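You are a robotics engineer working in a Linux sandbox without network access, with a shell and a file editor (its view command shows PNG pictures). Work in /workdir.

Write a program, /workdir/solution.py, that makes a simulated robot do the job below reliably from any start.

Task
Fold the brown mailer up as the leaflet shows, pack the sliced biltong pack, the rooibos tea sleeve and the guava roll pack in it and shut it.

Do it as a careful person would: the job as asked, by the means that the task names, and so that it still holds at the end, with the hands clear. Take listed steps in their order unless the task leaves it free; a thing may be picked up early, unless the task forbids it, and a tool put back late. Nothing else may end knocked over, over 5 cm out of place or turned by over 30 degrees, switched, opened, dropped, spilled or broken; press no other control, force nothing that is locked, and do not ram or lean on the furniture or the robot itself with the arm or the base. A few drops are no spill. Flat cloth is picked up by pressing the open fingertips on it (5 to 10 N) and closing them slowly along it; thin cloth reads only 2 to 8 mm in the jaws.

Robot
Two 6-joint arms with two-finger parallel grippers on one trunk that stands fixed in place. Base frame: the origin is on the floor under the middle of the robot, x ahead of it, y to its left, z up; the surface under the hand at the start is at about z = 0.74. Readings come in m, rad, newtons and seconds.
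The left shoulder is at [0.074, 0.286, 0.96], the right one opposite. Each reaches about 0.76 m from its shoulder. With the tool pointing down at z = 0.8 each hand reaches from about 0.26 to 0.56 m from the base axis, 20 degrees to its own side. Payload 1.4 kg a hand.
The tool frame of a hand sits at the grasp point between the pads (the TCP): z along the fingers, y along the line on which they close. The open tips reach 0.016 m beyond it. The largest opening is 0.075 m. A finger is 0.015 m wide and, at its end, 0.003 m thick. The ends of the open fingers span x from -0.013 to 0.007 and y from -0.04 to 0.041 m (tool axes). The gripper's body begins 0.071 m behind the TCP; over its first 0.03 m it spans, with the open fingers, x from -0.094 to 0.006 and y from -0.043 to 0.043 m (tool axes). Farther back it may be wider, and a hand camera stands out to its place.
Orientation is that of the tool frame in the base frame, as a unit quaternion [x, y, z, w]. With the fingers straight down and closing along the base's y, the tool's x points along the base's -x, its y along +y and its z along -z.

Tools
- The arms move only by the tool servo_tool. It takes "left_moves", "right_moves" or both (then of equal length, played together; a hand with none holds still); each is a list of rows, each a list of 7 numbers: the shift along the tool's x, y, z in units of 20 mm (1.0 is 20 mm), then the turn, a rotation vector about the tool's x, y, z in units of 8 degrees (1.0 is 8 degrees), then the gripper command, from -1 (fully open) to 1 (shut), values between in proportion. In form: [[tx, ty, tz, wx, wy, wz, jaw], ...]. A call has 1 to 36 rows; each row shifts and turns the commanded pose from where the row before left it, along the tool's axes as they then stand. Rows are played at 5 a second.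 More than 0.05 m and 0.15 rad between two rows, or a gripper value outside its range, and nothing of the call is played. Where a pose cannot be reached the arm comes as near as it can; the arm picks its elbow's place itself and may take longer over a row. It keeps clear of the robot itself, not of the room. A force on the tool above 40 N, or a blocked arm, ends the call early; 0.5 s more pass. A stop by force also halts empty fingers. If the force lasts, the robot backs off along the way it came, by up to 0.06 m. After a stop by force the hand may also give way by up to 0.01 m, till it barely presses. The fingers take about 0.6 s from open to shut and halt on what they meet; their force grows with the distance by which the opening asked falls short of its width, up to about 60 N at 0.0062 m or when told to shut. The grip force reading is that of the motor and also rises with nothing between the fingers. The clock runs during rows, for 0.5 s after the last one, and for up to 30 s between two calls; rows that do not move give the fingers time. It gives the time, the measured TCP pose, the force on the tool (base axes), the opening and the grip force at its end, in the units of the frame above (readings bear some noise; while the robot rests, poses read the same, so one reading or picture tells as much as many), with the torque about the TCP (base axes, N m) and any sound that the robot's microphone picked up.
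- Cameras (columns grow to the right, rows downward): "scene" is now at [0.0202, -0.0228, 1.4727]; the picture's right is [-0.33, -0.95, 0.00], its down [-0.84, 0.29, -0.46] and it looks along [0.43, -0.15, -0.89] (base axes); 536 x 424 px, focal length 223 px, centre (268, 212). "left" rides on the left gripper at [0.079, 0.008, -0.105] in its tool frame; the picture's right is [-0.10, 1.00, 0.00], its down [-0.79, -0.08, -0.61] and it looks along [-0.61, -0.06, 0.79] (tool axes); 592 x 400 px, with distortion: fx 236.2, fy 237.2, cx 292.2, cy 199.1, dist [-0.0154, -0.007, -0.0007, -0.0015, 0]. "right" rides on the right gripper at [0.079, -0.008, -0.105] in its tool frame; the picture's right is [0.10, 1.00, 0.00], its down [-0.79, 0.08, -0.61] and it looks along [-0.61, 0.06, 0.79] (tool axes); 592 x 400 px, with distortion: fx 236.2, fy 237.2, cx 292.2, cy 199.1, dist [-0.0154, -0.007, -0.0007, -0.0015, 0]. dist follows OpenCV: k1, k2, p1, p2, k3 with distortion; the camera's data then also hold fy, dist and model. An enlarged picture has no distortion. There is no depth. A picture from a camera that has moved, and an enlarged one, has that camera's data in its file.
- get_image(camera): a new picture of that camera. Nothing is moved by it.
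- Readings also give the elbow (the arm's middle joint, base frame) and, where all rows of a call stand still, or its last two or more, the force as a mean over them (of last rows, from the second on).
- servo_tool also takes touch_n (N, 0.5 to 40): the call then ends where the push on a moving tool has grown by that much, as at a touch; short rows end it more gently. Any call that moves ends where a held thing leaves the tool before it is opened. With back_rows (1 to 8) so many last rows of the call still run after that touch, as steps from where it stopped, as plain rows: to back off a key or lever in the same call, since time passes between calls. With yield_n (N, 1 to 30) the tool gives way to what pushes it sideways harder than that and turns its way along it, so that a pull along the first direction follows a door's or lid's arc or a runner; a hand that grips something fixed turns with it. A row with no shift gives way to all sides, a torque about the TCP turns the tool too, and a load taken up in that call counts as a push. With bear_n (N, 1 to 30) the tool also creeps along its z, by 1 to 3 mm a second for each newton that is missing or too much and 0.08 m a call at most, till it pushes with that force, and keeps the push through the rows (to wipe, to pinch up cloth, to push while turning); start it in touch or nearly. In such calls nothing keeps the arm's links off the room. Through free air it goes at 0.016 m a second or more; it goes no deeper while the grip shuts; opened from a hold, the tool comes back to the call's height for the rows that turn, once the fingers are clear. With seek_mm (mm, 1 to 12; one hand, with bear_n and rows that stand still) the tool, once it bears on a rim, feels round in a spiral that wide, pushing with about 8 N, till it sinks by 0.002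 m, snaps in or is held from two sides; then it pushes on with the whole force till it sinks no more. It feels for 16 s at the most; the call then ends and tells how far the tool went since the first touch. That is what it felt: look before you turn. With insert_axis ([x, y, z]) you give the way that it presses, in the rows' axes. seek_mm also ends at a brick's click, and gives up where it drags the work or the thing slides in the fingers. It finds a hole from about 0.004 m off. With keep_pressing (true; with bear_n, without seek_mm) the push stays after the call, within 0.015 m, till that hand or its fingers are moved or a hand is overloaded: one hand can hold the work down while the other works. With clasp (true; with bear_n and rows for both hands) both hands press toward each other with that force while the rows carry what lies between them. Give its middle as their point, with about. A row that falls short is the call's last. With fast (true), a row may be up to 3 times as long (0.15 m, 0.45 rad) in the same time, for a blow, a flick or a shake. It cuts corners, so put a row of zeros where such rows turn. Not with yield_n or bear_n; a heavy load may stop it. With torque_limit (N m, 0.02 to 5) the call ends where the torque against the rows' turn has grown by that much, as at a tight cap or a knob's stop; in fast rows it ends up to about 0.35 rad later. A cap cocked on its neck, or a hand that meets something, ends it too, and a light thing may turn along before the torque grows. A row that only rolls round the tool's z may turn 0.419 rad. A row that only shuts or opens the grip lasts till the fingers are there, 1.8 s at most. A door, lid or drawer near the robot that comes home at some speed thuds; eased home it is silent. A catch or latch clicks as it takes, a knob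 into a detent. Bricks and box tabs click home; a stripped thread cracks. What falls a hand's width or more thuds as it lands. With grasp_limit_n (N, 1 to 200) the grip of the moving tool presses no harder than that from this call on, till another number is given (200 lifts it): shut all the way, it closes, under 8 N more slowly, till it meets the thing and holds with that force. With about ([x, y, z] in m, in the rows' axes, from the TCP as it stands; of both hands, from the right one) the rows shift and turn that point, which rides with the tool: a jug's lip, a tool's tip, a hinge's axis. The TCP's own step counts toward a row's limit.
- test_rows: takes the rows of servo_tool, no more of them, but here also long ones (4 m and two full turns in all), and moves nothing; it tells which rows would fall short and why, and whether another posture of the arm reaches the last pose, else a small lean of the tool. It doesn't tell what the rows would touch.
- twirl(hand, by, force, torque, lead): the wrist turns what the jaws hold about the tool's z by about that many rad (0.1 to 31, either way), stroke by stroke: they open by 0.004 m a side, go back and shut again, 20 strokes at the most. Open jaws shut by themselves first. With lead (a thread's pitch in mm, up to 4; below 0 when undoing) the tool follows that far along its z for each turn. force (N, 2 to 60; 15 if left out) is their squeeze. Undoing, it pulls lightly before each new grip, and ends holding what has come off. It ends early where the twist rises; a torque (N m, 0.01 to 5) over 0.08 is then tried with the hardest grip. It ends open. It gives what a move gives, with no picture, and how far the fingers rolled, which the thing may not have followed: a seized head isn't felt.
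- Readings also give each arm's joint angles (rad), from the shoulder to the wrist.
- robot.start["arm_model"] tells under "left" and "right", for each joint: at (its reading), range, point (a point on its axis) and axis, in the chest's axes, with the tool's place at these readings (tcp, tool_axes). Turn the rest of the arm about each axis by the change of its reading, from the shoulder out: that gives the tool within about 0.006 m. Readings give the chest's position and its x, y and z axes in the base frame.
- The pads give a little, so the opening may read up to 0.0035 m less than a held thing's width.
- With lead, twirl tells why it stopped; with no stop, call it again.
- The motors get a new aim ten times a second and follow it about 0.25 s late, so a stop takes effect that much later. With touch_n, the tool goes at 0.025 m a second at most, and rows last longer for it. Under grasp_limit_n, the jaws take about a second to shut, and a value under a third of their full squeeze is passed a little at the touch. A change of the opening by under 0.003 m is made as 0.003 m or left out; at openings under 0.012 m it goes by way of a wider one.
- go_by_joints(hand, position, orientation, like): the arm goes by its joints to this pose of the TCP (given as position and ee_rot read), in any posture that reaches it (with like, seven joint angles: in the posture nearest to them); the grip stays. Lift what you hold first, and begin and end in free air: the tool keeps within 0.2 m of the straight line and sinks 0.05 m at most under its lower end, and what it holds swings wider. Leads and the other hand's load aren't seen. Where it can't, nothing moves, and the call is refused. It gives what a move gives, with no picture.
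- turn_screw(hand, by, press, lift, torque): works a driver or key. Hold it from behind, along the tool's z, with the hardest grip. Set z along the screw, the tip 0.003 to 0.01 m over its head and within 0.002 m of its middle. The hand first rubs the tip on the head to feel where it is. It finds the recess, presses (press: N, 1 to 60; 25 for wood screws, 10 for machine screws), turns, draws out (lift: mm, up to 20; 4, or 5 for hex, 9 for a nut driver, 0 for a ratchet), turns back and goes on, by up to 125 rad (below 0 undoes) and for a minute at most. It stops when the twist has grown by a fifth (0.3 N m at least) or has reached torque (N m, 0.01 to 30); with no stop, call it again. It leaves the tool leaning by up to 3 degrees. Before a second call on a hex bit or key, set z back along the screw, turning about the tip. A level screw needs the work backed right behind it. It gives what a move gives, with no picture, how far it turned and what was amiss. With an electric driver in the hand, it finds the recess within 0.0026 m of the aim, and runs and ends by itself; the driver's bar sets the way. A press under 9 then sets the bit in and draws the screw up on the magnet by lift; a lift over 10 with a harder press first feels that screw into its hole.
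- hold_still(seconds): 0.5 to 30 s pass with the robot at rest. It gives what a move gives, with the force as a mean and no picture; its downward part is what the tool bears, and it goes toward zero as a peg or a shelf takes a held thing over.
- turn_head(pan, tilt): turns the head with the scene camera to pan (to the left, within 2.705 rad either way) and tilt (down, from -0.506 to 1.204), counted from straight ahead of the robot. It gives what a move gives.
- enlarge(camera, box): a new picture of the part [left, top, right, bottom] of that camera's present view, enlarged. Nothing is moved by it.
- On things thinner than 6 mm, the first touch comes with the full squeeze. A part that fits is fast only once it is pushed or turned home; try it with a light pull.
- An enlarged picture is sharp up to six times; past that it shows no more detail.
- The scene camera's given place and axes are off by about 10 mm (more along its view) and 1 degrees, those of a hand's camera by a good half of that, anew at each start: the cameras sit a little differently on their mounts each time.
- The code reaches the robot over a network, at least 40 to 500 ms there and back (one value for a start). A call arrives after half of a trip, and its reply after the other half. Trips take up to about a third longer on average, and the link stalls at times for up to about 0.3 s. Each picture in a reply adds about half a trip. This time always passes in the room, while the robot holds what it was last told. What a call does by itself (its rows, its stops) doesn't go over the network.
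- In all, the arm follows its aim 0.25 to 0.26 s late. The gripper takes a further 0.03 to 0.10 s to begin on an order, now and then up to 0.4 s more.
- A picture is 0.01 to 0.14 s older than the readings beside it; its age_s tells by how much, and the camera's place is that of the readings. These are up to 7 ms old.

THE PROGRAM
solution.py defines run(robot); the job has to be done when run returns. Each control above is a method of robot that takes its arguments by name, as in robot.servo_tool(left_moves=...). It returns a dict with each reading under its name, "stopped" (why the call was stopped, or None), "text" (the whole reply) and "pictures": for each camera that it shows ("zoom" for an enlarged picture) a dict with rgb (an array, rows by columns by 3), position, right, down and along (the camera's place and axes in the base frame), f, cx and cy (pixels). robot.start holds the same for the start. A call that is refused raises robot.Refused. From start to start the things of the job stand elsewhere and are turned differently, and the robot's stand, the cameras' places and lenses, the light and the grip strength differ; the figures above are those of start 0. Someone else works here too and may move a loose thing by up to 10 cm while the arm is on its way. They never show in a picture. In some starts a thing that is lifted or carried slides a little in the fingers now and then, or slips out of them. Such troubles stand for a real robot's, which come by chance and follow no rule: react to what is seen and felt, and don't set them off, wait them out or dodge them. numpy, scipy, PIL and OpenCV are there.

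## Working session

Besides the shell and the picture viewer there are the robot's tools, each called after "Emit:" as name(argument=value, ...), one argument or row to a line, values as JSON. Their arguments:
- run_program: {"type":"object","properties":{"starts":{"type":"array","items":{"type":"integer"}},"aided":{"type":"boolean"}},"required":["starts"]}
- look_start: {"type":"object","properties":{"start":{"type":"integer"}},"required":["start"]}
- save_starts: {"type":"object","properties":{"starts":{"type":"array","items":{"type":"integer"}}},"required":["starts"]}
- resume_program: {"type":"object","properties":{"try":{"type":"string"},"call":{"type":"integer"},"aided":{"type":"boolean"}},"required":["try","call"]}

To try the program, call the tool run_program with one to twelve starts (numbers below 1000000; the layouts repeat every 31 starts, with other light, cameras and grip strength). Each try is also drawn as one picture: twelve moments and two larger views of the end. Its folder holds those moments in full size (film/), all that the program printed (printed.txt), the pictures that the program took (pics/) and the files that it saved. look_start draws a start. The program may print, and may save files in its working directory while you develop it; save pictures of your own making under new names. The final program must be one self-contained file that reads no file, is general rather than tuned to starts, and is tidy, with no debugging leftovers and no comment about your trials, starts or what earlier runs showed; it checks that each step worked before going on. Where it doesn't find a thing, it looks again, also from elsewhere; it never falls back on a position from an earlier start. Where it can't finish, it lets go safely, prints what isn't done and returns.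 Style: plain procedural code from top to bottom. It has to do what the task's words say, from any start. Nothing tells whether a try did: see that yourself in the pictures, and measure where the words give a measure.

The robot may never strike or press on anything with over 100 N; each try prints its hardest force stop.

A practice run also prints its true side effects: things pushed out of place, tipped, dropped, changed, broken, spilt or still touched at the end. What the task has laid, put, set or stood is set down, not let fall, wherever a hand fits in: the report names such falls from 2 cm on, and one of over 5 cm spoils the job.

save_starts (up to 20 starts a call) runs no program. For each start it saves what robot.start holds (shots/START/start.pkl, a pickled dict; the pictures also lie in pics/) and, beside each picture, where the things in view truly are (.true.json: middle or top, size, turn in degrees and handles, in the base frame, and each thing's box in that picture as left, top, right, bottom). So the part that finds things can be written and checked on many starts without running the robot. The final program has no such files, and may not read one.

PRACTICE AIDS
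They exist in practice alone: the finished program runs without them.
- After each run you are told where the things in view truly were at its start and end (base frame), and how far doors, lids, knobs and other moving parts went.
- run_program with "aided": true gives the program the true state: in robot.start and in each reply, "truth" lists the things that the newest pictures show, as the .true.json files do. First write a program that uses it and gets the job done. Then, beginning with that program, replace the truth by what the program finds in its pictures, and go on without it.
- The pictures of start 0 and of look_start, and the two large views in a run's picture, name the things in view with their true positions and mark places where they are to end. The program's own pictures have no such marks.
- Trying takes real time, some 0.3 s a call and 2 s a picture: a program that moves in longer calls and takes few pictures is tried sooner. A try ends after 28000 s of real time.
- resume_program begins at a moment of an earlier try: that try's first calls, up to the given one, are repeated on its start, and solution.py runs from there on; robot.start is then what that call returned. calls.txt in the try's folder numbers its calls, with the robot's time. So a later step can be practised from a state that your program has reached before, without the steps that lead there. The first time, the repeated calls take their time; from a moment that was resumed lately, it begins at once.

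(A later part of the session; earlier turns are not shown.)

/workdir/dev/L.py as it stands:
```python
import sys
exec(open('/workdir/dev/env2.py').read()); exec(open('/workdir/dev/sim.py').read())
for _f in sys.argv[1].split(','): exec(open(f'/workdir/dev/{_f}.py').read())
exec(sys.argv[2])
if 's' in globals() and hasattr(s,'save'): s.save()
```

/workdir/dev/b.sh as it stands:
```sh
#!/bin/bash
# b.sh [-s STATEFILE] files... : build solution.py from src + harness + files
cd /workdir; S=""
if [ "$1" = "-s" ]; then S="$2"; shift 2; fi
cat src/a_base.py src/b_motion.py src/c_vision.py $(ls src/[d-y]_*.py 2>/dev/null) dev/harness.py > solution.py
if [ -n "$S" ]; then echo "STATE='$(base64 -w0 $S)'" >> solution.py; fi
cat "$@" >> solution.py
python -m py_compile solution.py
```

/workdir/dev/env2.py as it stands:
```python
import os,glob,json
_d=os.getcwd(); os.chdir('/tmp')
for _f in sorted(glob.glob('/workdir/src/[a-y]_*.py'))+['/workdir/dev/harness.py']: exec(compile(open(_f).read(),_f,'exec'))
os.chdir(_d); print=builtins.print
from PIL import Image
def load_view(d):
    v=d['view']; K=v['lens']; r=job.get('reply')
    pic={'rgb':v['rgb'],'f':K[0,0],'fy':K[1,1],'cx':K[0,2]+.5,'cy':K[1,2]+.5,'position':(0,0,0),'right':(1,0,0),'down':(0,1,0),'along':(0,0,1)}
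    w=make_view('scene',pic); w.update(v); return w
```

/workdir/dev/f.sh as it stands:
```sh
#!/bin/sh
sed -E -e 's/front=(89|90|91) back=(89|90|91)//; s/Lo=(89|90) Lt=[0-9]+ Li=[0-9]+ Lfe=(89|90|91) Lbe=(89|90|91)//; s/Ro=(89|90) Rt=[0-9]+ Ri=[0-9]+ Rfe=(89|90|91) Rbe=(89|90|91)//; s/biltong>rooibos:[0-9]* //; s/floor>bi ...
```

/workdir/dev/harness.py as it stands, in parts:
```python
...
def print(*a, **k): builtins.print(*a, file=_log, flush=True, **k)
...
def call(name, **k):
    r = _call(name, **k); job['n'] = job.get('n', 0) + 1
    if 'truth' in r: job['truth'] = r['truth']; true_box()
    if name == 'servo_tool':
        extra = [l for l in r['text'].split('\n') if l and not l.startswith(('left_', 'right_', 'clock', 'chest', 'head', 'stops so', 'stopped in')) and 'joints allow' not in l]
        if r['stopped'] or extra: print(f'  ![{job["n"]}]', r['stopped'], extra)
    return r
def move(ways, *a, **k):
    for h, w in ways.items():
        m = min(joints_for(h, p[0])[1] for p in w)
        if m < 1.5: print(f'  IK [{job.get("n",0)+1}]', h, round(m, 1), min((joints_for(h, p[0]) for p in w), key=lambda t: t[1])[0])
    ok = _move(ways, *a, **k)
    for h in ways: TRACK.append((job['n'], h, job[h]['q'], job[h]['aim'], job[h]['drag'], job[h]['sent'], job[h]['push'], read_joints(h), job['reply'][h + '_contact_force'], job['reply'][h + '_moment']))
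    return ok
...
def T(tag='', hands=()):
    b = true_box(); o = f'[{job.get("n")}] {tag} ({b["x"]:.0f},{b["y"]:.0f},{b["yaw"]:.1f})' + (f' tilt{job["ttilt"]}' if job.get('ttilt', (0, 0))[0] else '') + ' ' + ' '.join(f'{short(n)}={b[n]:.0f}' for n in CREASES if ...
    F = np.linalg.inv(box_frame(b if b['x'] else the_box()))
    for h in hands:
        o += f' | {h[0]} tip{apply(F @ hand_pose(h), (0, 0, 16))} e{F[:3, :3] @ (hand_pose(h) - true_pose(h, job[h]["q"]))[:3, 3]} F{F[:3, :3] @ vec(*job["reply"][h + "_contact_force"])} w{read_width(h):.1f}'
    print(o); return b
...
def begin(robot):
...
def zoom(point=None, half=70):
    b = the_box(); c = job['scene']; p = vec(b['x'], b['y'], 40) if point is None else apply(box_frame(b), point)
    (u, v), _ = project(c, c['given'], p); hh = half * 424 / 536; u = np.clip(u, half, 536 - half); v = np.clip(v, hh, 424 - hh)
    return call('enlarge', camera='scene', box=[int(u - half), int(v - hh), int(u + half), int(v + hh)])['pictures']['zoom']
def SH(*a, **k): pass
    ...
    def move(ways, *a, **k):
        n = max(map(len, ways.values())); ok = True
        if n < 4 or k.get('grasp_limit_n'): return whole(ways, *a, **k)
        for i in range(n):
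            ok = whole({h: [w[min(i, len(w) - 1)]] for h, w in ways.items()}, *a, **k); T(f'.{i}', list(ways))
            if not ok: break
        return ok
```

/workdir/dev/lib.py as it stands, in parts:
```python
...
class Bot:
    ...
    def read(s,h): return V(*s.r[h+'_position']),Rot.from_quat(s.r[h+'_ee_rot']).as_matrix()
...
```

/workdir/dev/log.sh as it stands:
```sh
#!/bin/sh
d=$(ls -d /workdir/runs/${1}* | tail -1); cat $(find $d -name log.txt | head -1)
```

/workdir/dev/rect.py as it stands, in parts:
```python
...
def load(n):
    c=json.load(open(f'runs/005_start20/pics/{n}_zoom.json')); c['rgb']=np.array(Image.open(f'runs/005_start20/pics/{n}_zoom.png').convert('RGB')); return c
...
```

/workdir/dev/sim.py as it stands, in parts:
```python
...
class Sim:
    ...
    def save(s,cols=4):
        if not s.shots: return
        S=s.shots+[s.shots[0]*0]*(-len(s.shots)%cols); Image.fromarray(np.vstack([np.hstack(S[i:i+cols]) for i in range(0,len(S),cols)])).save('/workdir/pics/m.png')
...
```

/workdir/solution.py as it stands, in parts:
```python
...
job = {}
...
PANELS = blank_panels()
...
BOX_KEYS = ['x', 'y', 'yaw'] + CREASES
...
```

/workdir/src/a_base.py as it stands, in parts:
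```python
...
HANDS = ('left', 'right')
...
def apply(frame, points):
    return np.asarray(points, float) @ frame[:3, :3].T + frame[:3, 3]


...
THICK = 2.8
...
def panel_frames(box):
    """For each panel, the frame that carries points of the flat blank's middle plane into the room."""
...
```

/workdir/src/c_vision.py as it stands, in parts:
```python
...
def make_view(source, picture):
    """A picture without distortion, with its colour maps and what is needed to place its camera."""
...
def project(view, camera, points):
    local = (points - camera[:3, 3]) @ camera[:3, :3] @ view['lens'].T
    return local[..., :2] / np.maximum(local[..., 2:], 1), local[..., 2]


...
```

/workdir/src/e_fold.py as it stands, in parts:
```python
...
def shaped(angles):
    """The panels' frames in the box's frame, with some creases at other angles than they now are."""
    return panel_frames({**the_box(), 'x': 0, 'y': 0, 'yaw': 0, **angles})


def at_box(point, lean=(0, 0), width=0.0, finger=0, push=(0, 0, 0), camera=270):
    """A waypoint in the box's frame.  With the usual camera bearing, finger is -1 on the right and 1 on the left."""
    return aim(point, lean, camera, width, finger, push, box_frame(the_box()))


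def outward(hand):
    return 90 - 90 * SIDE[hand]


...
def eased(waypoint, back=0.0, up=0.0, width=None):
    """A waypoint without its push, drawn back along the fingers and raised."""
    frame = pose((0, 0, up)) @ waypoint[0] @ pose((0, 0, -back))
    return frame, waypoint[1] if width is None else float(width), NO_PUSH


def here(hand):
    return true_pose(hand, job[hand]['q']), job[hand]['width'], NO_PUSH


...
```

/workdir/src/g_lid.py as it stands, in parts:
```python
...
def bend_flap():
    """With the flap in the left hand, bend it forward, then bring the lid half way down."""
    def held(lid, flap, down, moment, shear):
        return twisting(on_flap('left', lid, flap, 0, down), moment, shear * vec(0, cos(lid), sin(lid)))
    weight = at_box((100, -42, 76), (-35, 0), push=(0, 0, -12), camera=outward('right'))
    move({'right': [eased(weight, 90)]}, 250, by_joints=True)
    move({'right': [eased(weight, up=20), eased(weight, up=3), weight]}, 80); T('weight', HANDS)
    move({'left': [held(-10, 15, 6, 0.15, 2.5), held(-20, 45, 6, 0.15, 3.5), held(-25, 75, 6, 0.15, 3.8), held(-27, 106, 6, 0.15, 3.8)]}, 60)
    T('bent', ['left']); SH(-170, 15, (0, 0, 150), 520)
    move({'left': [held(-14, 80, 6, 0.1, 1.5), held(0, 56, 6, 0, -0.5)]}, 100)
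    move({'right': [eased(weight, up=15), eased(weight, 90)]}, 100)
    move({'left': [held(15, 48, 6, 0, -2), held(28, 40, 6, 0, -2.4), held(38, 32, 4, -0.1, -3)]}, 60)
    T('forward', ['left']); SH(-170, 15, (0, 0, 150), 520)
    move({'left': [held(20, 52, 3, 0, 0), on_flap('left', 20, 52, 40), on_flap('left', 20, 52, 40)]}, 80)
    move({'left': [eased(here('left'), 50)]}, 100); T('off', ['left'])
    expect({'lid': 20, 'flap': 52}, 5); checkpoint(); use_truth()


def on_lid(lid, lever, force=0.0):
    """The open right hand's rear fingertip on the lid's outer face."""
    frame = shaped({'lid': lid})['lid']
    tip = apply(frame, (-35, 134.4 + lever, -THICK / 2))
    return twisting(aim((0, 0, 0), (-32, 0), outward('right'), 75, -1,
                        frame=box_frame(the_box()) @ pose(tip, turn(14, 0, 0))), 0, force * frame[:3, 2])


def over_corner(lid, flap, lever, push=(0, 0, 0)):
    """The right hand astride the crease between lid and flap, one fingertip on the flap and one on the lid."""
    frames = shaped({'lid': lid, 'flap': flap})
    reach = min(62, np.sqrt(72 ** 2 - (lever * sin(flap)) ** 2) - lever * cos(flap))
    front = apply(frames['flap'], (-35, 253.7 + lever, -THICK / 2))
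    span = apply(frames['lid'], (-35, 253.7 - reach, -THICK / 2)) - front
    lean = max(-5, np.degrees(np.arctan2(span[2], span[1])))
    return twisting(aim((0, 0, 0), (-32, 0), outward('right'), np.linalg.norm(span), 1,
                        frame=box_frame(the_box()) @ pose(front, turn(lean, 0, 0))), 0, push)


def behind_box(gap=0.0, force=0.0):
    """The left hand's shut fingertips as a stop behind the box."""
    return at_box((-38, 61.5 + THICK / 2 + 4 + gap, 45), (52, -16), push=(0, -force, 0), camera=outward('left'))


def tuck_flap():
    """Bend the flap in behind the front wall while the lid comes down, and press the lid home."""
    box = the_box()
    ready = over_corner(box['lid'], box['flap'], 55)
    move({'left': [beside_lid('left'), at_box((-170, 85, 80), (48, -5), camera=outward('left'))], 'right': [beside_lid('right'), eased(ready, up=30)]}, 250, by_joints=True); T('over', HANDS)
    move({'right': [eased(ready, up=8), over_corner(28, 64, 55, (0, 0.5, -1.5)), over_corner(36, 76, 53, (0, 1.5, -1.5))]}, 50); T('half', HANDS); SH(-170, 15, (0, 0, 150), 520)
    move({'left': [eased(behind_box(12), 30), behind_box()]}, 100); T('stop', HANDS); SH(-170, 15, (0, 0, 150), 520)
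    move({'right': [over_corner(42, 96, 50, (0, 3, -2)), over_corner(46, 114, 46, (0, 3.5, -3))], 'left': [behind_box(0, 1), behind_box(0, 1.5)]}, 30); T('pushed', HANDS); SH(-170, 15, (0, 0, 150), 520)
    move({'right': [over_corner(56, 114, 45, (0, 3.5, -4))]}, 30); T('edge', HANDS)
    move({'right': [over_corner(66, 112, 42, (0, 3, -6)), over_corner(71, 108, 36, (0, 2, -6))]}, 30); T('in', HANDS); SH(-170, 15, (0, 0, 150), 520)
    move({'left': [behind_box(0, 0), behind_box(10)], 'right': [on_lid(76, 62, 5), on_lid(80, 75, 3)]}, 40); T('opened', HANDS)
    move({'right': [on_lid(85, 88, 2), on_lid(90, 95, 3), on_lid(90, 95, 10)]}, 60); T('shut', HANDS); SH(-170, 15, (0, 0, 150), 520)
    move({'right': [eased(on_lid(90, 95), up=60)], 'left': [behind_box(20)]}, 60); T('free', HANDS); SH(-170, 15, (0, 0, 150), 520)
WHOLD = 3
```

```bash
cd /workdir; python - <<'E'
p='src/g_lid.py'; s=open(p).read()
s=s.replace("lean = max(-5, np.degrees","lean = max(np.interp(lid, (15, 40), (12, -5)), np.degrees")
s=s.replace("held(38, 32, 4, -0.1, -3)]","held(42, 30, 5, -0.1, -4)]")
a=s.index("def on_lid("); b=s.index("def over_corner")
s=s[:a]+'''def on_lid(lid, force=0.0):
    """The right hand's shut fingertips on the lid's outer face."""
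    frame = shaped({'lid': lid})['lid']
    return at_box(apply(frame, (0, 134.4 + 92, -THICK / 2)), (-20, 10), push=force * frame[:3, 2], camera=outward('right'))


'''+s[b:]
a=s.index("    move({'right': [over_corner(66"); b=s.index("WHOLD = 3")
s=s[:a]+'''    move({'right': [over_corner(66, 112, 40, (0, 3, -6)), over_corner(72, 106, 27, (0, 1.5, -7)), over_corner(78, 100, 14, (0, 0, -8))]}, 30); T('in', HANDS); SH(-170, 15, (0, 0, 150), 520)
    ready = eased(on_lid(70), up=25)
    move({'left': [behind_box(0, 0), behind_box(15), behind_box(15)], 'right': [over_corner(74, 104, 14), eased(over_corner(74, 104, 14), up=35), ready]}, 80); T('opened', HANDS)
    move({'right': [ready, on_lid(72), on_lid(80, 3), on_lid(90, 4), on_lid(90, 12)]}, 60); T('shut', HANDS); SH(-170, 15, (0, 0, 150), 520)
    move({'right': [on_lid(90), eased(on_lid(90), up=60)], 'left': [behind_box(20), eased(behind_box(20), 60)]}, 60); T('free', HANDS); SH(-170, 15, (0, 0, 150), 520)
'''+s[b:]
open(p,'w').write(s)
E
python dev/L.py g2 "s=lid_state(393,full=0); job['quiet']=0;  bend_flap(); tuck_flap()" | dev/f.sh | cut -c1-260
cat > dev/h6.py <<'E'
def run(robot):
    begin(robot)
    bend_flap()
    tuck_flap()
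    move({h: [eased(here(h), up=80)] for h in HANDS}, 200); T('away')
    call('hold_still', seconds=10); T('later')
    zoom((0,0,40),50)
E
dev/b.sh -s runs/061_start29/state143.pkl dev/h6.py
```

```text
[3] pinched (393,0,-90.1) Lw=93 Rw=93 | l tip[-34.8 60.4 234.1] e[ 1.2 -0.6 -1.8] F[-0.3 1. 2.4] w3.0
 L:pad>flap:57
[6] weight (393,0,-90.1) Lw=93 Rw=93 | l tip[-34.9 60.1 233.5] e[ 1.1 -1. -2.4] F[ 0.1 -0.3 9.3] w3.0 | r tip[105.3 -43.9 74.2] e[ 4.7 -2.1 -1.6] F[ 1.6 -0.1 15.7] w-0.0
 L:pad>flap:57 R:pad>Rtop:6 R:tip>Rtop:9
[7] bent (393,0,-90.1) lid=-25 flap=105 Lw=93 Rw=93 | l tip[-34.9 72.9 189.6] e[ 1. -0.8 0.8] F[-0.2 0.3 10.8] w3.0
 L:pad>flap:57 R:pad>Rtop:6 R:tip>Rtop:6
 LIMIT 10 {'left': (np.float64(3.3), array([-46.8, 12.7, 171.7, -73. , -7.1, -75.3]))}
[10] forward (392,0,-90.3) lid=43 flap=29 Lw=93 Rw=93 | l tip[-35.2 -58.7 173.2] e[ 0.1 -0.6 -2.6] F[ 0.6 1.3 13.5] w3.0
 L:pad>flap:58 R:pad>Rtop:6 R:tip>Rtop:6
 LIMIT 12 {'left': (np.float64(3.0), array([-35.4, -11.4, 172. , -59.2, -18.8, -79.4]))}
[12] off (392,1,-90.5) lid=20 flap=52 Lw=93 Rw=93 | l tip[-75. -48.2 208.5] e[-0. -0. -0.1] F[ 5.5 4.9 -7.1] w40.0
 L:pad>flap:58
[13] over (392,1,-90.5) lid=20 flap=52 Lw=93 Rw=93 | l tip[-170.6 82.9 74.7] e[-0.6 -1.9 -5.3] F[ 1.1 -3.9 -1.3] w0.0 | r tip[-37.7 4.4 238.5] e[-2.6 0.1 -1.3] F[ 3.9 -5. -3.1] w73.2
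[14] half (392,1,-90.5) lid=35 flap=79 Lw=93 Rw=93 | l tip[-170.6 82.9 74.7] e[-0.6 -1.9 -5.3] F[ 1.1 -3.9 -1.2] w0.0 | r tip[-35.4 -21.8 151.2] e[-0.4 0.4 1. ] F[-0.4 -0.8 4.6] w73.8
 R:pad>flap:3 R:tip>flap:1
[15] stop (392,1,-90.5) lid=35 flap=79 Lw=93 Rw=93 | l tip[-36.3 66.3 45.3] e[ 1.8 -0.5 0.2] F[ 0.8 9.2 -1. ] w-0.0 | r tip[-35.5 -21.6 151.2] e[-0.4 0.6 1. ] F[-0.4 -0.8 4.6] w73.8
 L:tip>back:1 R:pad>flap:2
[16] pushed (392,1,-90.6) lid=43 flap=112 Lw=93 Rw=93 | l tip[-36.4 66. 45.3] e[ 1.7 -0.8 0.3] F[0.4 3.2 1.4] w-0.1 | r tip[-36.2 -10.7 120.2] e[-1.1 -0.1 5.7] F[-2.8 1.8 5.5] w62.9
 L:tip>back:2 R:pad>flap:6 R:pad>lid:8
[17] edge (392,1,-90.6) lid=53 flap=114 Lw=93 Rw=93 | l tip[-36.4 66. 45.3] e[ 1.7 -0.8 0.3] F[0.4 3.2 1.4] w-0.1 | r tip[-36.3 -16.2 106.7] e[-1.3 0.2 4.8] F[-2.7 0.6 5.8] w62.6
 L:tip>back:2 R:pad>flap:5 R:pad>lid:5
[18] in (392,-1,-90.5) lid=90 flap=89 Lw=93 Rw=93 | l tip[-38. 66. 46.2] e[ 1.5 -0.9 1.1] F[0. 3.2 1.5] w-0.0 | r tip[-34.7 -28.7 76.2] e[ 1.6 -2.4 -9.5] F[ 2.6 -4.8 4.4] w62.9
 front>flap:3 L:finger>back:5 L:tip>back:7 R:pad>flap:9 R:pad>lid:13 R:tip>front:2 R:tip>lid:0
[19] opened (391,-1,-90.3) lid=88 flap=91 Lw=93 Rw=93 | l tip[-40.1 83.4 44.8] e[-0.4 0.1 -0.2] F[ -0.3 -10.8 0.9] w0.0 | r tip[ -2.2 -24.3 132. ] e[-0.3 -0.6 0.4] F[-4.2 4.7 0.4] w-0.0
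 front>flap:3 L:tip>back:1 R:pad>lid:5 R:tip>front:0 R:tip>lid:1
[20] shut (391,-1,-90.3) lid=92 flap=87 Lw=93 Rw=93 | l tip[-40.1 83.4 44.8] e[-0.4 0.1 -0.2] F[ -0.3 -10.8 0.9] w0.0 | r tip[ 4.7 -37.4 73.1] e[ 6.3 -7.4 -1.9] F[-0.8 1.3 16.5] w-0.0
 floor>flap:13 front>flap:3 R:tip>lid:16
[21] free (391,-1,-90.4) lid=89 flap=90 Lw=93 Rw=93 | l tip[-87.7 103.4 79.7] e[-1.5 0.5 -0.2] F[ 0.3 -13.8 -0.4] w0.0 | r tip[ -2.6 -29.3 136.7] e[-0.7 0.1 1.5] F[ 0.5 -0.2 -2.4] w0.0
 floor>flap:13 front>flap:3 R:tip>lid:16
```

Emit:
resume_program(
  try="061_start29",
  call=143,
  aided=true,
)

```text
start 29: the program ran to its end; ended at 408 s after 20 calls; force stops 0; side effects: none; picture: runs/062_start29/film.png
truly, at the start (base frame, m): brown mailer middle [0.405, -0.014, 0.741], turned -89.0 degrees; sliced biltong pack middle [0.619, 0.365, 0.748], turned -82.0 degrees; brown mailer inside top [0.409, -0.014, 0.743], turned -89.0 degrees; rooibos tea sleeve middle [0.627, -0.298, 0.749], turned 152.0 degrees; guava roll pack middle [0.371, -0.407, 0.748], turned -63.0 degrees; brown mailer left front ear middle [0.306, 0.111, 0.741], turned to -0.0 degrees (shut 90.0, open 0.0); brown mailer left outer wall middle [0.402, 0.126, 0.741], turned to 0.0 degrees (shut 90.0, open 0.0); brown mailer left wall top middle [0.401, 0.165, 0.741], turned to 0.0 degrees (shut 90.0, open 0.0); brown mailer right front ear middle [0.312, -0.144, 0.741], turned to -0.0 degrees (shut 90.0, open 0.0); brown mailer front wall middle [0.308, -0.017, 0.741], turned to 0.0 degrees (shut 90.0, open 0.0); brown mailer left inner wall middle [0.4, 0.205, 0.741], turned to 0.0 degrees (shut 90.0, open 0.0); brown mailer right outer wall middle [0.409, -0.154, 0.741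], turned to -0.0 degrees (shut 90.0, open 0.0); brown mailer right wall top middle [0.41, -0.194, 0.741], turned to 0.0 degrees (shut 90.0, open 0.0); brown mailer left back ear middle [0.499, 0.116, 0.741], turned to 0.0 degrees (shut 90.0, open 0.0); brown mailer right inner wall middle [0.411, -0.233, 0.741], turned to 0.0 degrees (shut 90.0, open 0.0); brown mailer back wall middle [0.504, -0.012, 0.741], turned to -0.0 degrees (shut 90.0, open 0.0)
truly, at the end (base frame, m): brown mailer middle [0.392, -0.001, 0.741], turned -93.0 degrees; sliced biltong pack middle [0.619, 0.365, 0.748], turned -82.0 degrees; brown mailer inside top [0.396, -0.001, 0.743], turned -93.0 degrees; guava roll pack middle [0.371, -0.407, 0.748], turned -63.0 degrees; brown mailer left wall top middle [0.397, 0.1, 0.814], turned to 92.9 degrees (shut 90.0, open 0.0); brown mailer left lid wing middle [0.398, 0.087, 0.785], turned to 98.4 degrees (shut 90.0, open 0.0); brown mailer back wall middle [0.453, -0.003, 0.778], turned to 91.0 degrees (shut 90.0, open 0.0); brown mailer left inner wall middle [0.397, 0.096, 0.778], turned to 86.5 degrees (shut 90.0, open 0.0); brown mailer left outer wall middle [0.397, 0.103, 0.778], turned to 89.6 degrees (shut 90.0, open 0.0); brown mailer lid middle [0.393, -0.001, 0.812], turned to 91.2 degrees (shut 90.0, open 0.0); brown mailer right wall top middle [0.388, -0.101, 0.814], turned to 92.7 degrees (shut 90.0, open 0.0); brown mailer left front ear middle [0.363, 0.101, 0.777], turned to 89.6 degrees (shut 90.0, open 0.0); brown mailer front wall middle [0.331, 0.002, 0.778], turned to 89.3 degrees (shut 90.0, open 0.0); brown mailer tuck flap middle [0.334, 0.002, 0.777], turned to 88.4 degrees (shut 90.0, open 0.0); brown mailer right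 lid wing middle [0.39, -0.088, 0.785], turned to 99.6 degrees (shut 90.0, open 0.0); brown mailer right front ear middle [0.354, -0.099, 0.777], turned to 89.6 degrees (shut 90.0, open 0.0)
truly, parts that move: brown mailer left front ear turns from 90 (shut) to 0 (open) degrees: -0 at the start, -0 to 89.6 on the way, 89.6 at the end; brown mailer left outer wall turns from 90 (shut) to 0 (open) degrees: 0 at the start, 0 to 89.6 on the way, 89.6 at the end; brown mailer left wall top turns from 90 (shut) to 0 (open) degrees: 0 at the start, 0 to 93.5 on the way, 92.9 at the end; brown mailer right front ear turns from 90 (shut) to 0 (open) degrees: -0 at the start, -0 to 89.6 on the way, 89.6 at the end; brown mailer front wall turns from 90 (shut) to 0 (open) degrees: 0 at the start, 0 to 90 on the way, 89.3 at the end; brown mailer left inner wall turns from 90 (shut) to 0 (open) degrees: 0 at the start, 0 to 86.5 on the way, 86.5 at the end; brown mailer right outer wall turns from 90 (shut) to 0 (open) degrees: -0 at the start, -0 to 90.3 on the way, 89.6 at the end; brown mailer right wall top turns from 90 (shut) to 0 (open) degrees: 0 at the start, 0 to 93.1 on the way, 92.7 at the end
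```

```bash
cd /workdir; dev/log.sh 062 | dev/f.sh | cut -c1-260
```

```text
[145] weight (391,-1,-91.4) lid=-2 Lw=99 Rw=100 | l tip[-35.5 69.7 233.8] e[ 0.1 -3.7 -2. ] F[-1.4 -2.9 2.7] w2.1 | r tip[104.1 -39.9 73.5] e[ 4.6 -4. -2.3] F[ 2.8 -2.1 17. ] w0.0
[146] bent (393,-1,-92.6) front=90 back=85 lid=-20 flap=104 Lw=99 Rw=100 | l tip[-37.8 77.6 189.1] e[-0.7 -4.8 0.7] F[-3. -3.5 8.3] w2.1
[149] forward (391,-2,-91.7) lid=34 flap=39 Lw=98 Rw=100 | l tip[-37.4 -48.9 183.9] e[ 0.3 -1.2 5.4] F[-0.6 -0. 6.1] w2.1
[151] off (392,-3,-91.9) lid=14 flap=53 Lw=98 Rw=100 | l tip[-73.2 -41. 219. ] e[ 5. -2.9 7.9] F[ 1.7 1.3 -1.6] w40.0
== checkpoint 151 t=373
[152] over (393,-2,-92.4) lid=14 flap=53 Lw=98 Rw=100 | l tip[-165.9 83. 83.7] e[3.7 0.1 3.8] F[ 1.1 -4.2 0. ] w0.0 | r tip[-28.5 14.5 247.5] e[ 5.5 -2. -2.7] F[ 2.5 -3.8 -2. ] w73.6
[153] half (392,-2,-92.7) lid=30 flap=83 Lw=98 Rw=100 | l tip[-166.6 83.7 84.1] e[3.5 0.7 4.2] F[ 0.5 -3.1 -0.7] w0.0 | r tip[-30.1 -16.5 154.3] e[3.6 5.3 3.9] F[0.6 0.4 2.7] w73.6
[154] stop (392,-2,-92.9) lid=30 flap=84 Lw=98 Rw=100 | l tip[-37.1 67.2 46.3] e[1. 0.8 1.3] F[ 0.6 3.3 -0.9] w0.0 | r tip[-30.1 -16.9 153.2] e[3.7 5. 2.8] F[ 0.4 -1.3 1.9] w73.6
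[155] pushed (391,-1,-92.7) lid=35 flap=114 Lw=98 Rw=100 | l tip[-35.9 64.7 46.8] e[ 1. -2.9 1.8] F[-0.5 -0.2 1.3] w0.0 | r tip[-30.6 -3.3 125.9] e[ 2.6 6.1 11.2] F[ 2.6 -3.1 5.9] w62.9
[156] edge (391,-1,-92.7) lid=46 flap=114 Lw=98 Rw=100 | l tip[-35.8 64.9 46.9] e[ 1. -2.7 1.9] F[-1.5 1. -0.3] w0.0 | r tip[-30.3 -11.7 112. ] e[2.6 3.5 9.9] F[-0.2 -2.8 5.8] w62.4
[157] in (392,0,-92.7) lid=73 flap=110 Lw=98 Rw=100 | l tip[-34.8 64.7 47.1] e[ 1. -2. 2.1] F[-0.8 0.8 0.5] w0.0 | r tip[-30.3 -21. 88.5] e[1.3 4.6 2.4] F[ 3.5 -5.6 8.4] w62.7
[158] opened (392,0,-92.7) lid=68 flap=105 Lw=98 Rw=100 | l tip[-34.2 80. 50.1] e[ 1.8 -1.6 5.1] F[-0. -4.1 -0.1] w0.0 | r tip[ 0. -19.4 132. ] e[-3.1 5. 0.1] F[-0.9 2.1 -0.8] w0.0
[159] shut (392,-1,-92.5) lid=91 flap=88 Lw=98 Rw=100 | l tip[-34.9 80.3 50.1] e[ 1.8 -1.4 5.1] F[-1.4 -3.8 0. ] w0.0 | r tip[ 5. -30.6 72. ] e[ 2.6 -0.1 -3.4] F[ 2.3 -2. 11.6] w0.0
[160] free (392,-1,-92.5) lid=91 flap=88 Lw=98 Rw=100 | l tip[-80.5 98.9 85.6] e[ 3. -1.7 5.7] F[ 1.4 -7. 0.2] w0.0 | r tip[ 4.2 -32.2 134.5] e[ 2. -1.7 -1. ] F[ 1. -0.3 -1.5] w0.0
 IK [161] left -6.2 [-13.6 64.8 29.3 94.1 -51.5 -81.5]
[161] away (392,-1,-92.5) lid=91 flap=88 Lw=98 Rw=100
[162] later (392,-1,-92.5) lid=91 flap=88 Lw=98 Rw=100
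```

```bash
cd /workdir; ls shots/0 shots/0/pics; cat > dev/lay.py <<'E'
import json,glob,numpy as np
LAY={}
for i in range(31):
    T={}
    for f in glob.glob(f'/workdir/shots/{i}/**/*.true.json',recursive=True):
        for t in json.load(open(f))['things']: T[t['name']]=t
    LAY[i]={k:(T[n]['centre'][0]*1000,T[n]['centre'][1]*1000,T[n]['yaw']) for k,n in (('box','brown mailer'),('biltong','sliced biltong pack'),('rooibos','rooibos tea sleeve'),('guava','guava roll pack')) if n in T}
if __name__=='__main__':
    for i,l in LAY.items(): print(i,' '.join(f'{k[:3]}({v[0]:.0f},{v[1]:.0f},{v[2]:.0f})' for k,v in l.items()))
E
python dev/lay.py
cat > /tmp/m.py <<'E'
from PIL import Image, ImageDraw
import glob
ims=[]
for i in range(31):
    f=glob.glob(f'/workdir/shots/{i}/**/*scene.png',recursive=True)[0]
    im=Image.open(f).convert('RGB').resize((335,265)); ImageDraw.Draw(im).text((3,3),str(i),fill=(255,255,0)); ims.append(im)
for k in (0,1):
    M=Image.new('RGB',(335*4,265*4))
    for j,im in enumerate(ims[16*k:16*k+16]): M.paste(im,(335*(j%4),265*(j//4)))
    M.save(f'/workdir/pics/all{k}.png')
E
python /tmp/m.py
```

```text
shots/0:
pics
start.pkl

shots/0/pics:
000_left.json
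000_left.png
000_left.true.json
000_right.json
000_right.png
000_right.true.json
000_scene.json
000_scene.png
000_scene.true.json
0 box(308,-52,-102) bil(455,271,92) roo(233,-474,-103) gua(523,-303,61)
1 box(389,39,-75) bil(335,503,-155) roo(583,-203,-106) gua(344,-294,34)
2 box(361,14,-107) bil(558,387,-91) roo(556,-289,-100) gua(405,-294,154)
3 box(371,-25,-34) bil(289,293,-149) roo(462,-441,-165) gua(266,-334,-141)
4 box(382,-36,142) bil(544,344,31) roo(449,-388,174) gua(405,-491,40)
5 box(481,88,155) bil(420,362,151) roo(412,-312,-142) gua(251,-397,-51)
6 box(514,-60,46) bil(399,354,126) roo(636,-269,-148) gua(453,-332,68)
7 box(253,-46,-85) bil(499,287,8) roo(469,-277,167) gua(306,-370,-74)
8 box(335,-72,-85) bil(660,237,-78) roo(500,-406,-114) gua(523,-275,170)
9 box(289,-123,-102) bil(356,348,42) roo(552,-387,-5) gua(410,-477,-50)
10 box(449,6,-41) bil(479,329,-158) roo(545,-336,-143) gua(372,-393,12)
11 box(275,-123,-67) bil(461,260,-170) roo(515,-447,170) gua(243,-427,123)
12 box(461,-57,61) bil(308,228,31) roo(495,-388,152) gua(286,-487,118)
13 box(302,-104,-75) bil(481,413,-61) roo(462,-472,-4) gua(229,-426,118)
14 box(440,78,-64) bil(314,469,-47) roo(301,-386,-14) gua(317,-187,-126)
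15 box(361,-124,-104) bil(619,269,-106) roo(360,-538,67) gua(575,-371,61)
16 box(444,93,41) bil(295,449,49) roo(365,-279,158) gua(215,-270,-47)
17 box(352,-110,-111) bil(400,258,118) roo(479,-383,142) gua(493,-521,70)
18 box(426,-124,-76) bil(460,325,-40) roo(602,-276,15) gua(338,-476,-16)
19 box(346,-83,-56) bil(411,283,41) roo(401,-418,30) gua(254,-420,-123)
20 box(338,-5,-90) bil(489,254,97) roo(555,-252,84) gua(264,-362,-164)
21 box(354,-49,-76) bil(349,402,150) roo(243,-285,-177) gua(477,-331,67)
22 box(429,38,156) bil(252,271,-27) roo(470,-454,80) gua(253,-362,-176)
23 box(380,-112,-90) bil(539,203,106) roo(356,-645,47) gua(221,-440,-77)
24 box(424,77,-144) bil(221,192,-93) roo(503,-441,102) gua(281,-569,79)
25 box(367,-148,-88) bil(485,152,163) roo(481,-424,35) gua(306,-581,-137)
26 box(364,18,-109) bil(476,338,4) roo(521,-291,32) gua(232,-412,-163)
27 box(556,16,86) bil(523,322,41) roo(414,-418,138) gua(322,-225,112)
28 box(298,25,-99) bil(547,372,175) roo(553,-378,57) gua(405,-347,118)
29 box(405,-14,-89) bil(619,365,-82) roo(627,-298,152) gua(371,-407,-63)
30 box(342,-125,-32) bil(425,257,-53) roo(429,-388,87) gua(223,-427,-34)
```

View /workdir/pics/all0.png

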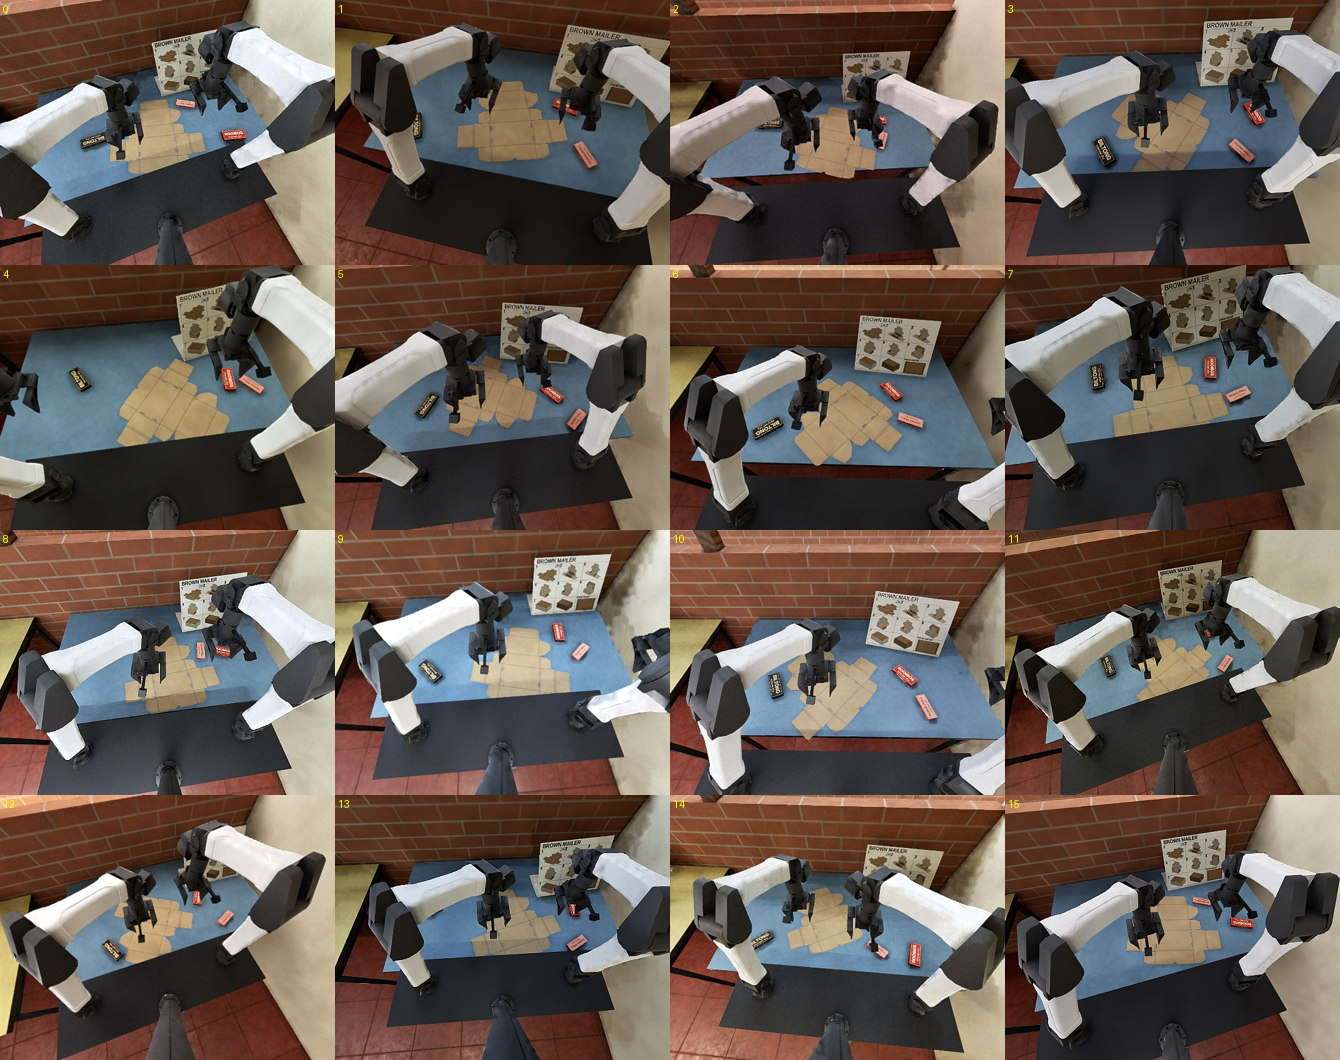

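```bash
cd /workdir; cat > dev/top.py <<'E'
exec(open('/workdir/dev/env2.py').read())
import pickle,sys
exec(open('/workdir/dev/lay.py').read().split("if __name__")[0])
def topdown(view,cam,z=0,step=5):
    X,Y=np.meshgrid(np.arange(1050,50,-step),np.arange(750,-800,-step),indexing='ij'); P=np.dstack([X,Y,0*X+z]).astype(float)
    px,d=project(view,cam,P); return cv2.remap(view['rgb'],px[...,0].astype('f'),px[...,1].astype('f'),cv2.INTER_LINEAR)
ims=[]
for i in range(31):
    st=pickle.load(open(f'/workdir/shots/{i}/start.pkl','rb')); job['reply']=st
    v=make_view('scene',st['pictures']['scene']); im=topdown(v,v['given'],step=4.6)
    def px(p): return (int((750-p[1])/4.6),int((1050-p[0])/4.6))
    for n,f in panel_frames({**{k:0 for k in BOX_KEYS},'x':405,'y':0,'yaw':-90}).items():
        cv2.polylines(im,[np.array([px(p) for p in apply(f,[(x,y,0) for x,y in PANELS[n][3]])])],True,(0,255,0),1)
    cv2.putText(im,str(i),(3,14),0,0.5,(255,255,0),2); ims.append(im)
ims.append(ims[0]*0)
for k in (0,1): Image.fromarray(np.vstack([np.hstack(ims[16*k+4*j:16*k+4*j+4]) for j in range(4)])).save(f'/workdir/pics/top{k}.png')
E
python dev/top.py
```

```text
(no output)
```

View /workdir/pics/top0.png

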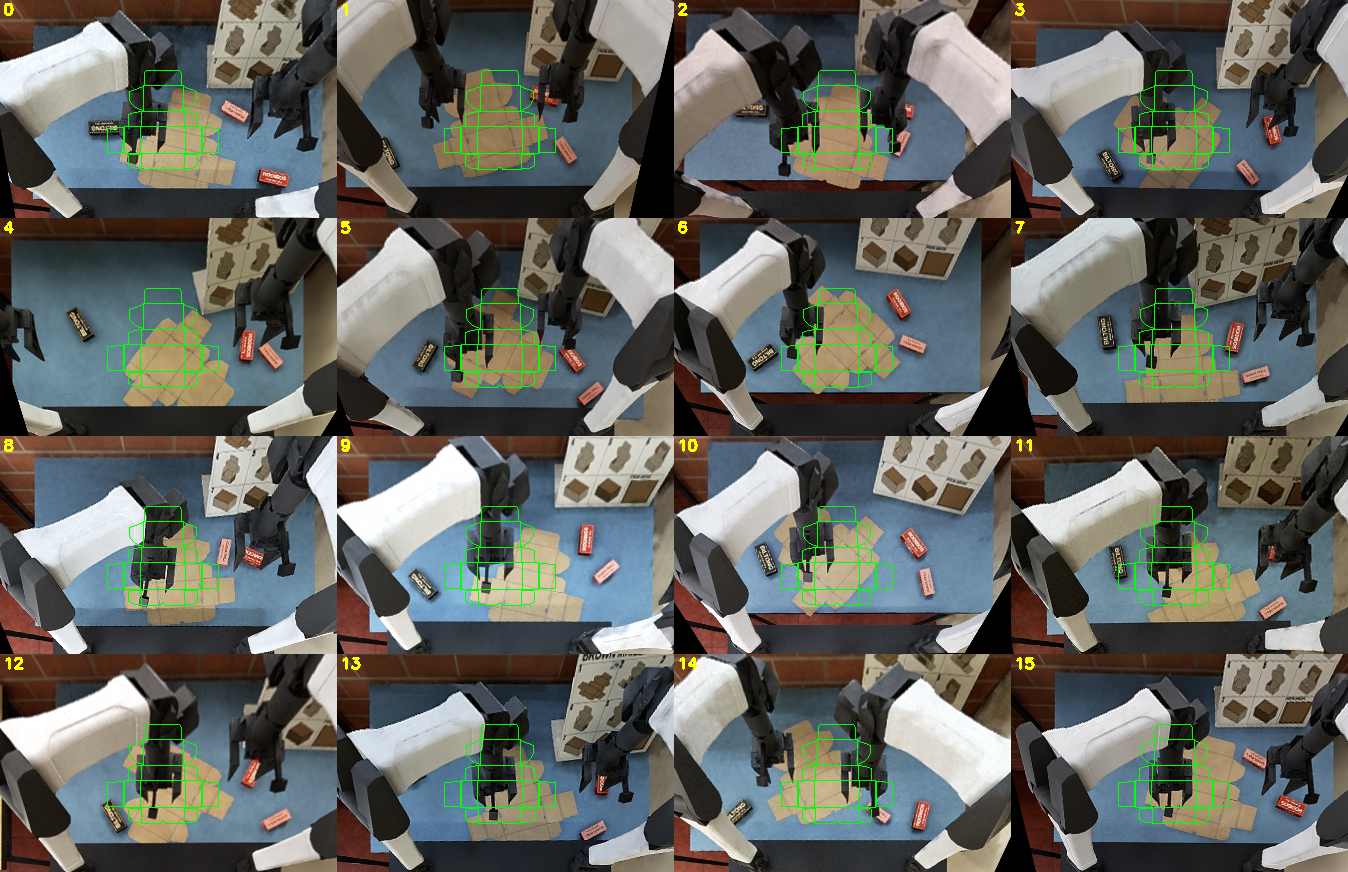

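View /workdir/pics/top1.png

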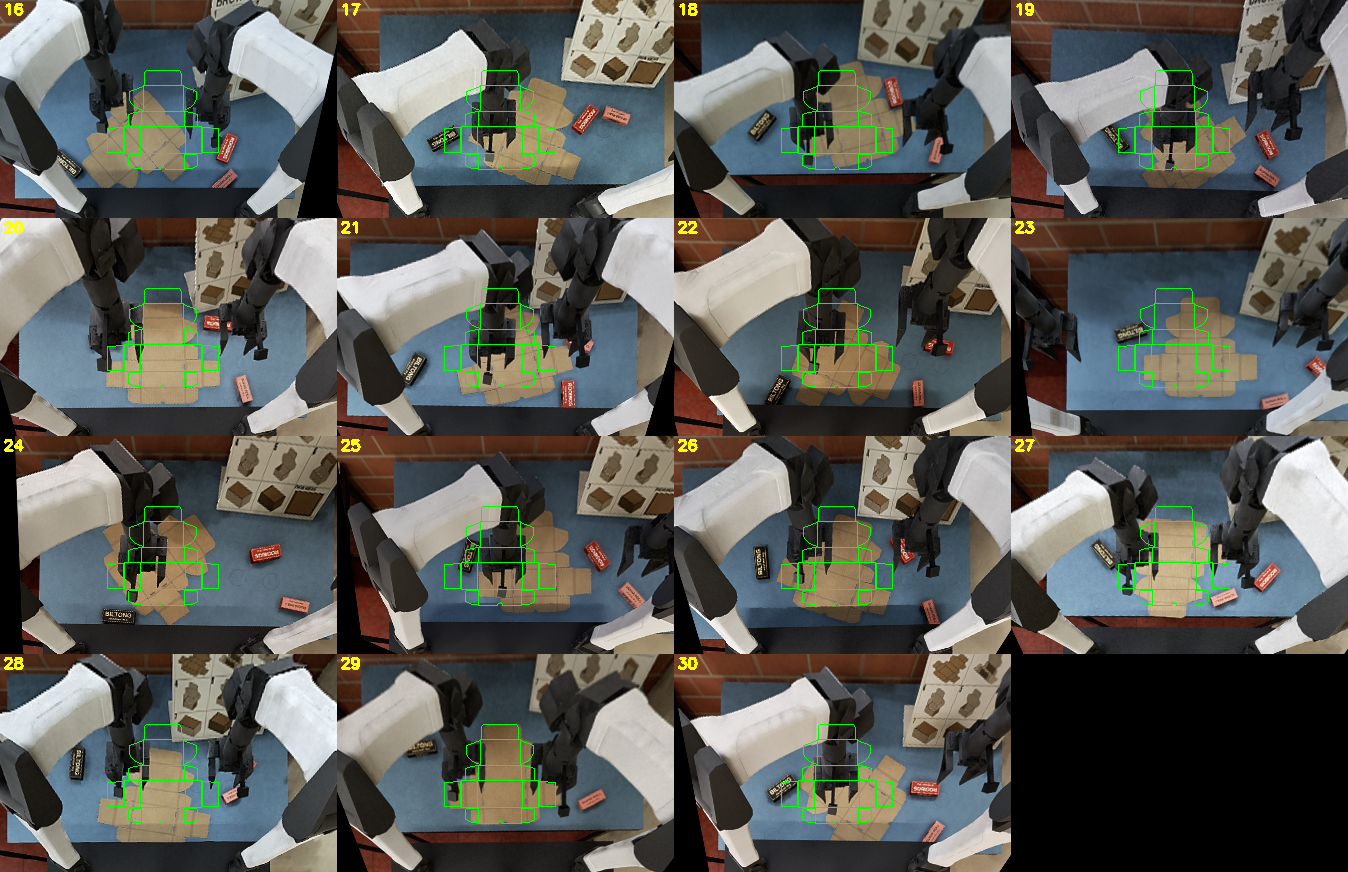

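```bash
cd /workdir; cat > dev/pk.py <<'E'
exec(open('/workdir/dev/env2.py').read())
import pickle
NAMES={'sliced biltong pack':'biltong','rooibos tea sleeve':'rooibos','guava roll pack':'guava'}
def shots():
    for i in range(31):
        st=pickle.load(open(f'/workdir/shots/{i}/start.pkl','rb')); job['reply']=st
        for cam in st['pictures']:
            T=json.load(open(f'/workdir/shots/{i}/pics/000_{cam}.true.json'))['things']
            yield i,cam,make_view(cam,st['pictures'][cam]),{NAMES.get(t['name'],t['name']):t for t in T}
E
cat > /tmp/p.py <<'E'
exec(open('/workdir/dev/pk.py').read())
sz={}; crops={n:[] for n in NAMES.values()}
for i,cam,v,T in shots():
    for n in crops:
        if n in T:
            sz.setdefault(n,set()).add(tuple(T[n]['size']))
            if i==0 and cam=='scene' and n=='guava': print(T[n])
            if cam!='scene':
                b=[k for k in T[n] if 'box' in k][0]; l,t,r,bb=T[n][b]; c=((l+r)//2,(t+bb)//2)
                if 40<c[0]<550 and 40<c[1]<360: crops[n].append(cv2.getRectSubPix(v['rgb'],(130,130),(float(c[0]),float(c[1]))))
print(sz,{n:len(c) for n,c in crops.items()})
rows=[np.hstack((c+[c[0]*0]*20)[k*10:k*10+10]) for c in crops.values() for k in (0,1)]
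Image.fromarray(np.vstack(rows)).save('/workdir/pics/m.png')
E
python /tmp/p.py
```

```text
{'name': 'guava roll pack', 'centre': [0.523, -0.303, 0.748], 'size': [0.115, 0.044, 0.017], 'yaw': 61.0, 'tilt': 0, 'foot_top_z': [0.74, 0.757], 'box': [282, 159, 312, 174]}Traceback (most recent call last):
  File "/tmp/p.py", line 9, in <module>
    b=[k for k in T[n] if 'box' in k][0]; l,t,r,bb=T[n][b]; c=((l+r)//2,(t+bb)//2)
      ~~~~~~~~~~~~~~~~~~~~~~~~~~~~~~~^^^
IndexError: list index out of range
```

View /workdir/pics/m.png

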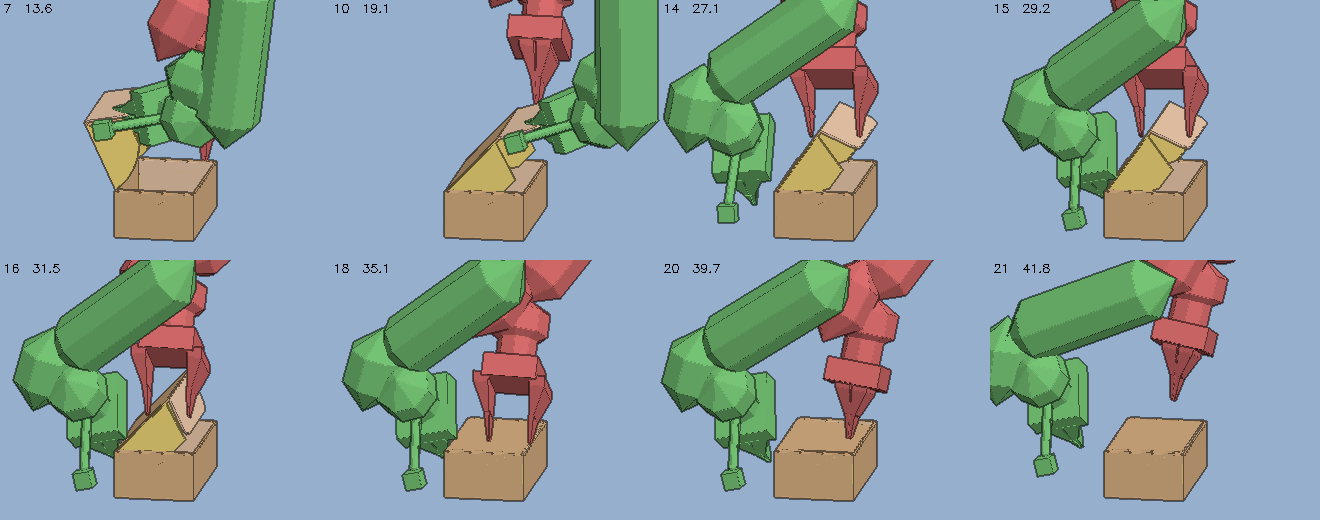

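```bash
cd /workdir; sed -i "s/if cam!='scene':/if cam!='scene' and 'box' in T[n]:/" /tmp/p.py; python /tmp/p.py
```

```text
{'name': 'guava roll pack', 'centre': [0.523, -0.303, 0.748], 'size': [0.115, 0.044, 0.017], 'yaw': 61.0, 'tilt': 0, 'foot_top_z': [0.74, 0.757], 'box': [282, 159, 312, 174]}
{'biltong': {(0.14, 0.056, 0.017)}, 'rooibos': {(0.125, 0.054, 0.018)}, 'guava': {(0.115, 0.044, 0.017)}} {'biltong': 36, 'rooibos': 47, 'guava': 26}
```

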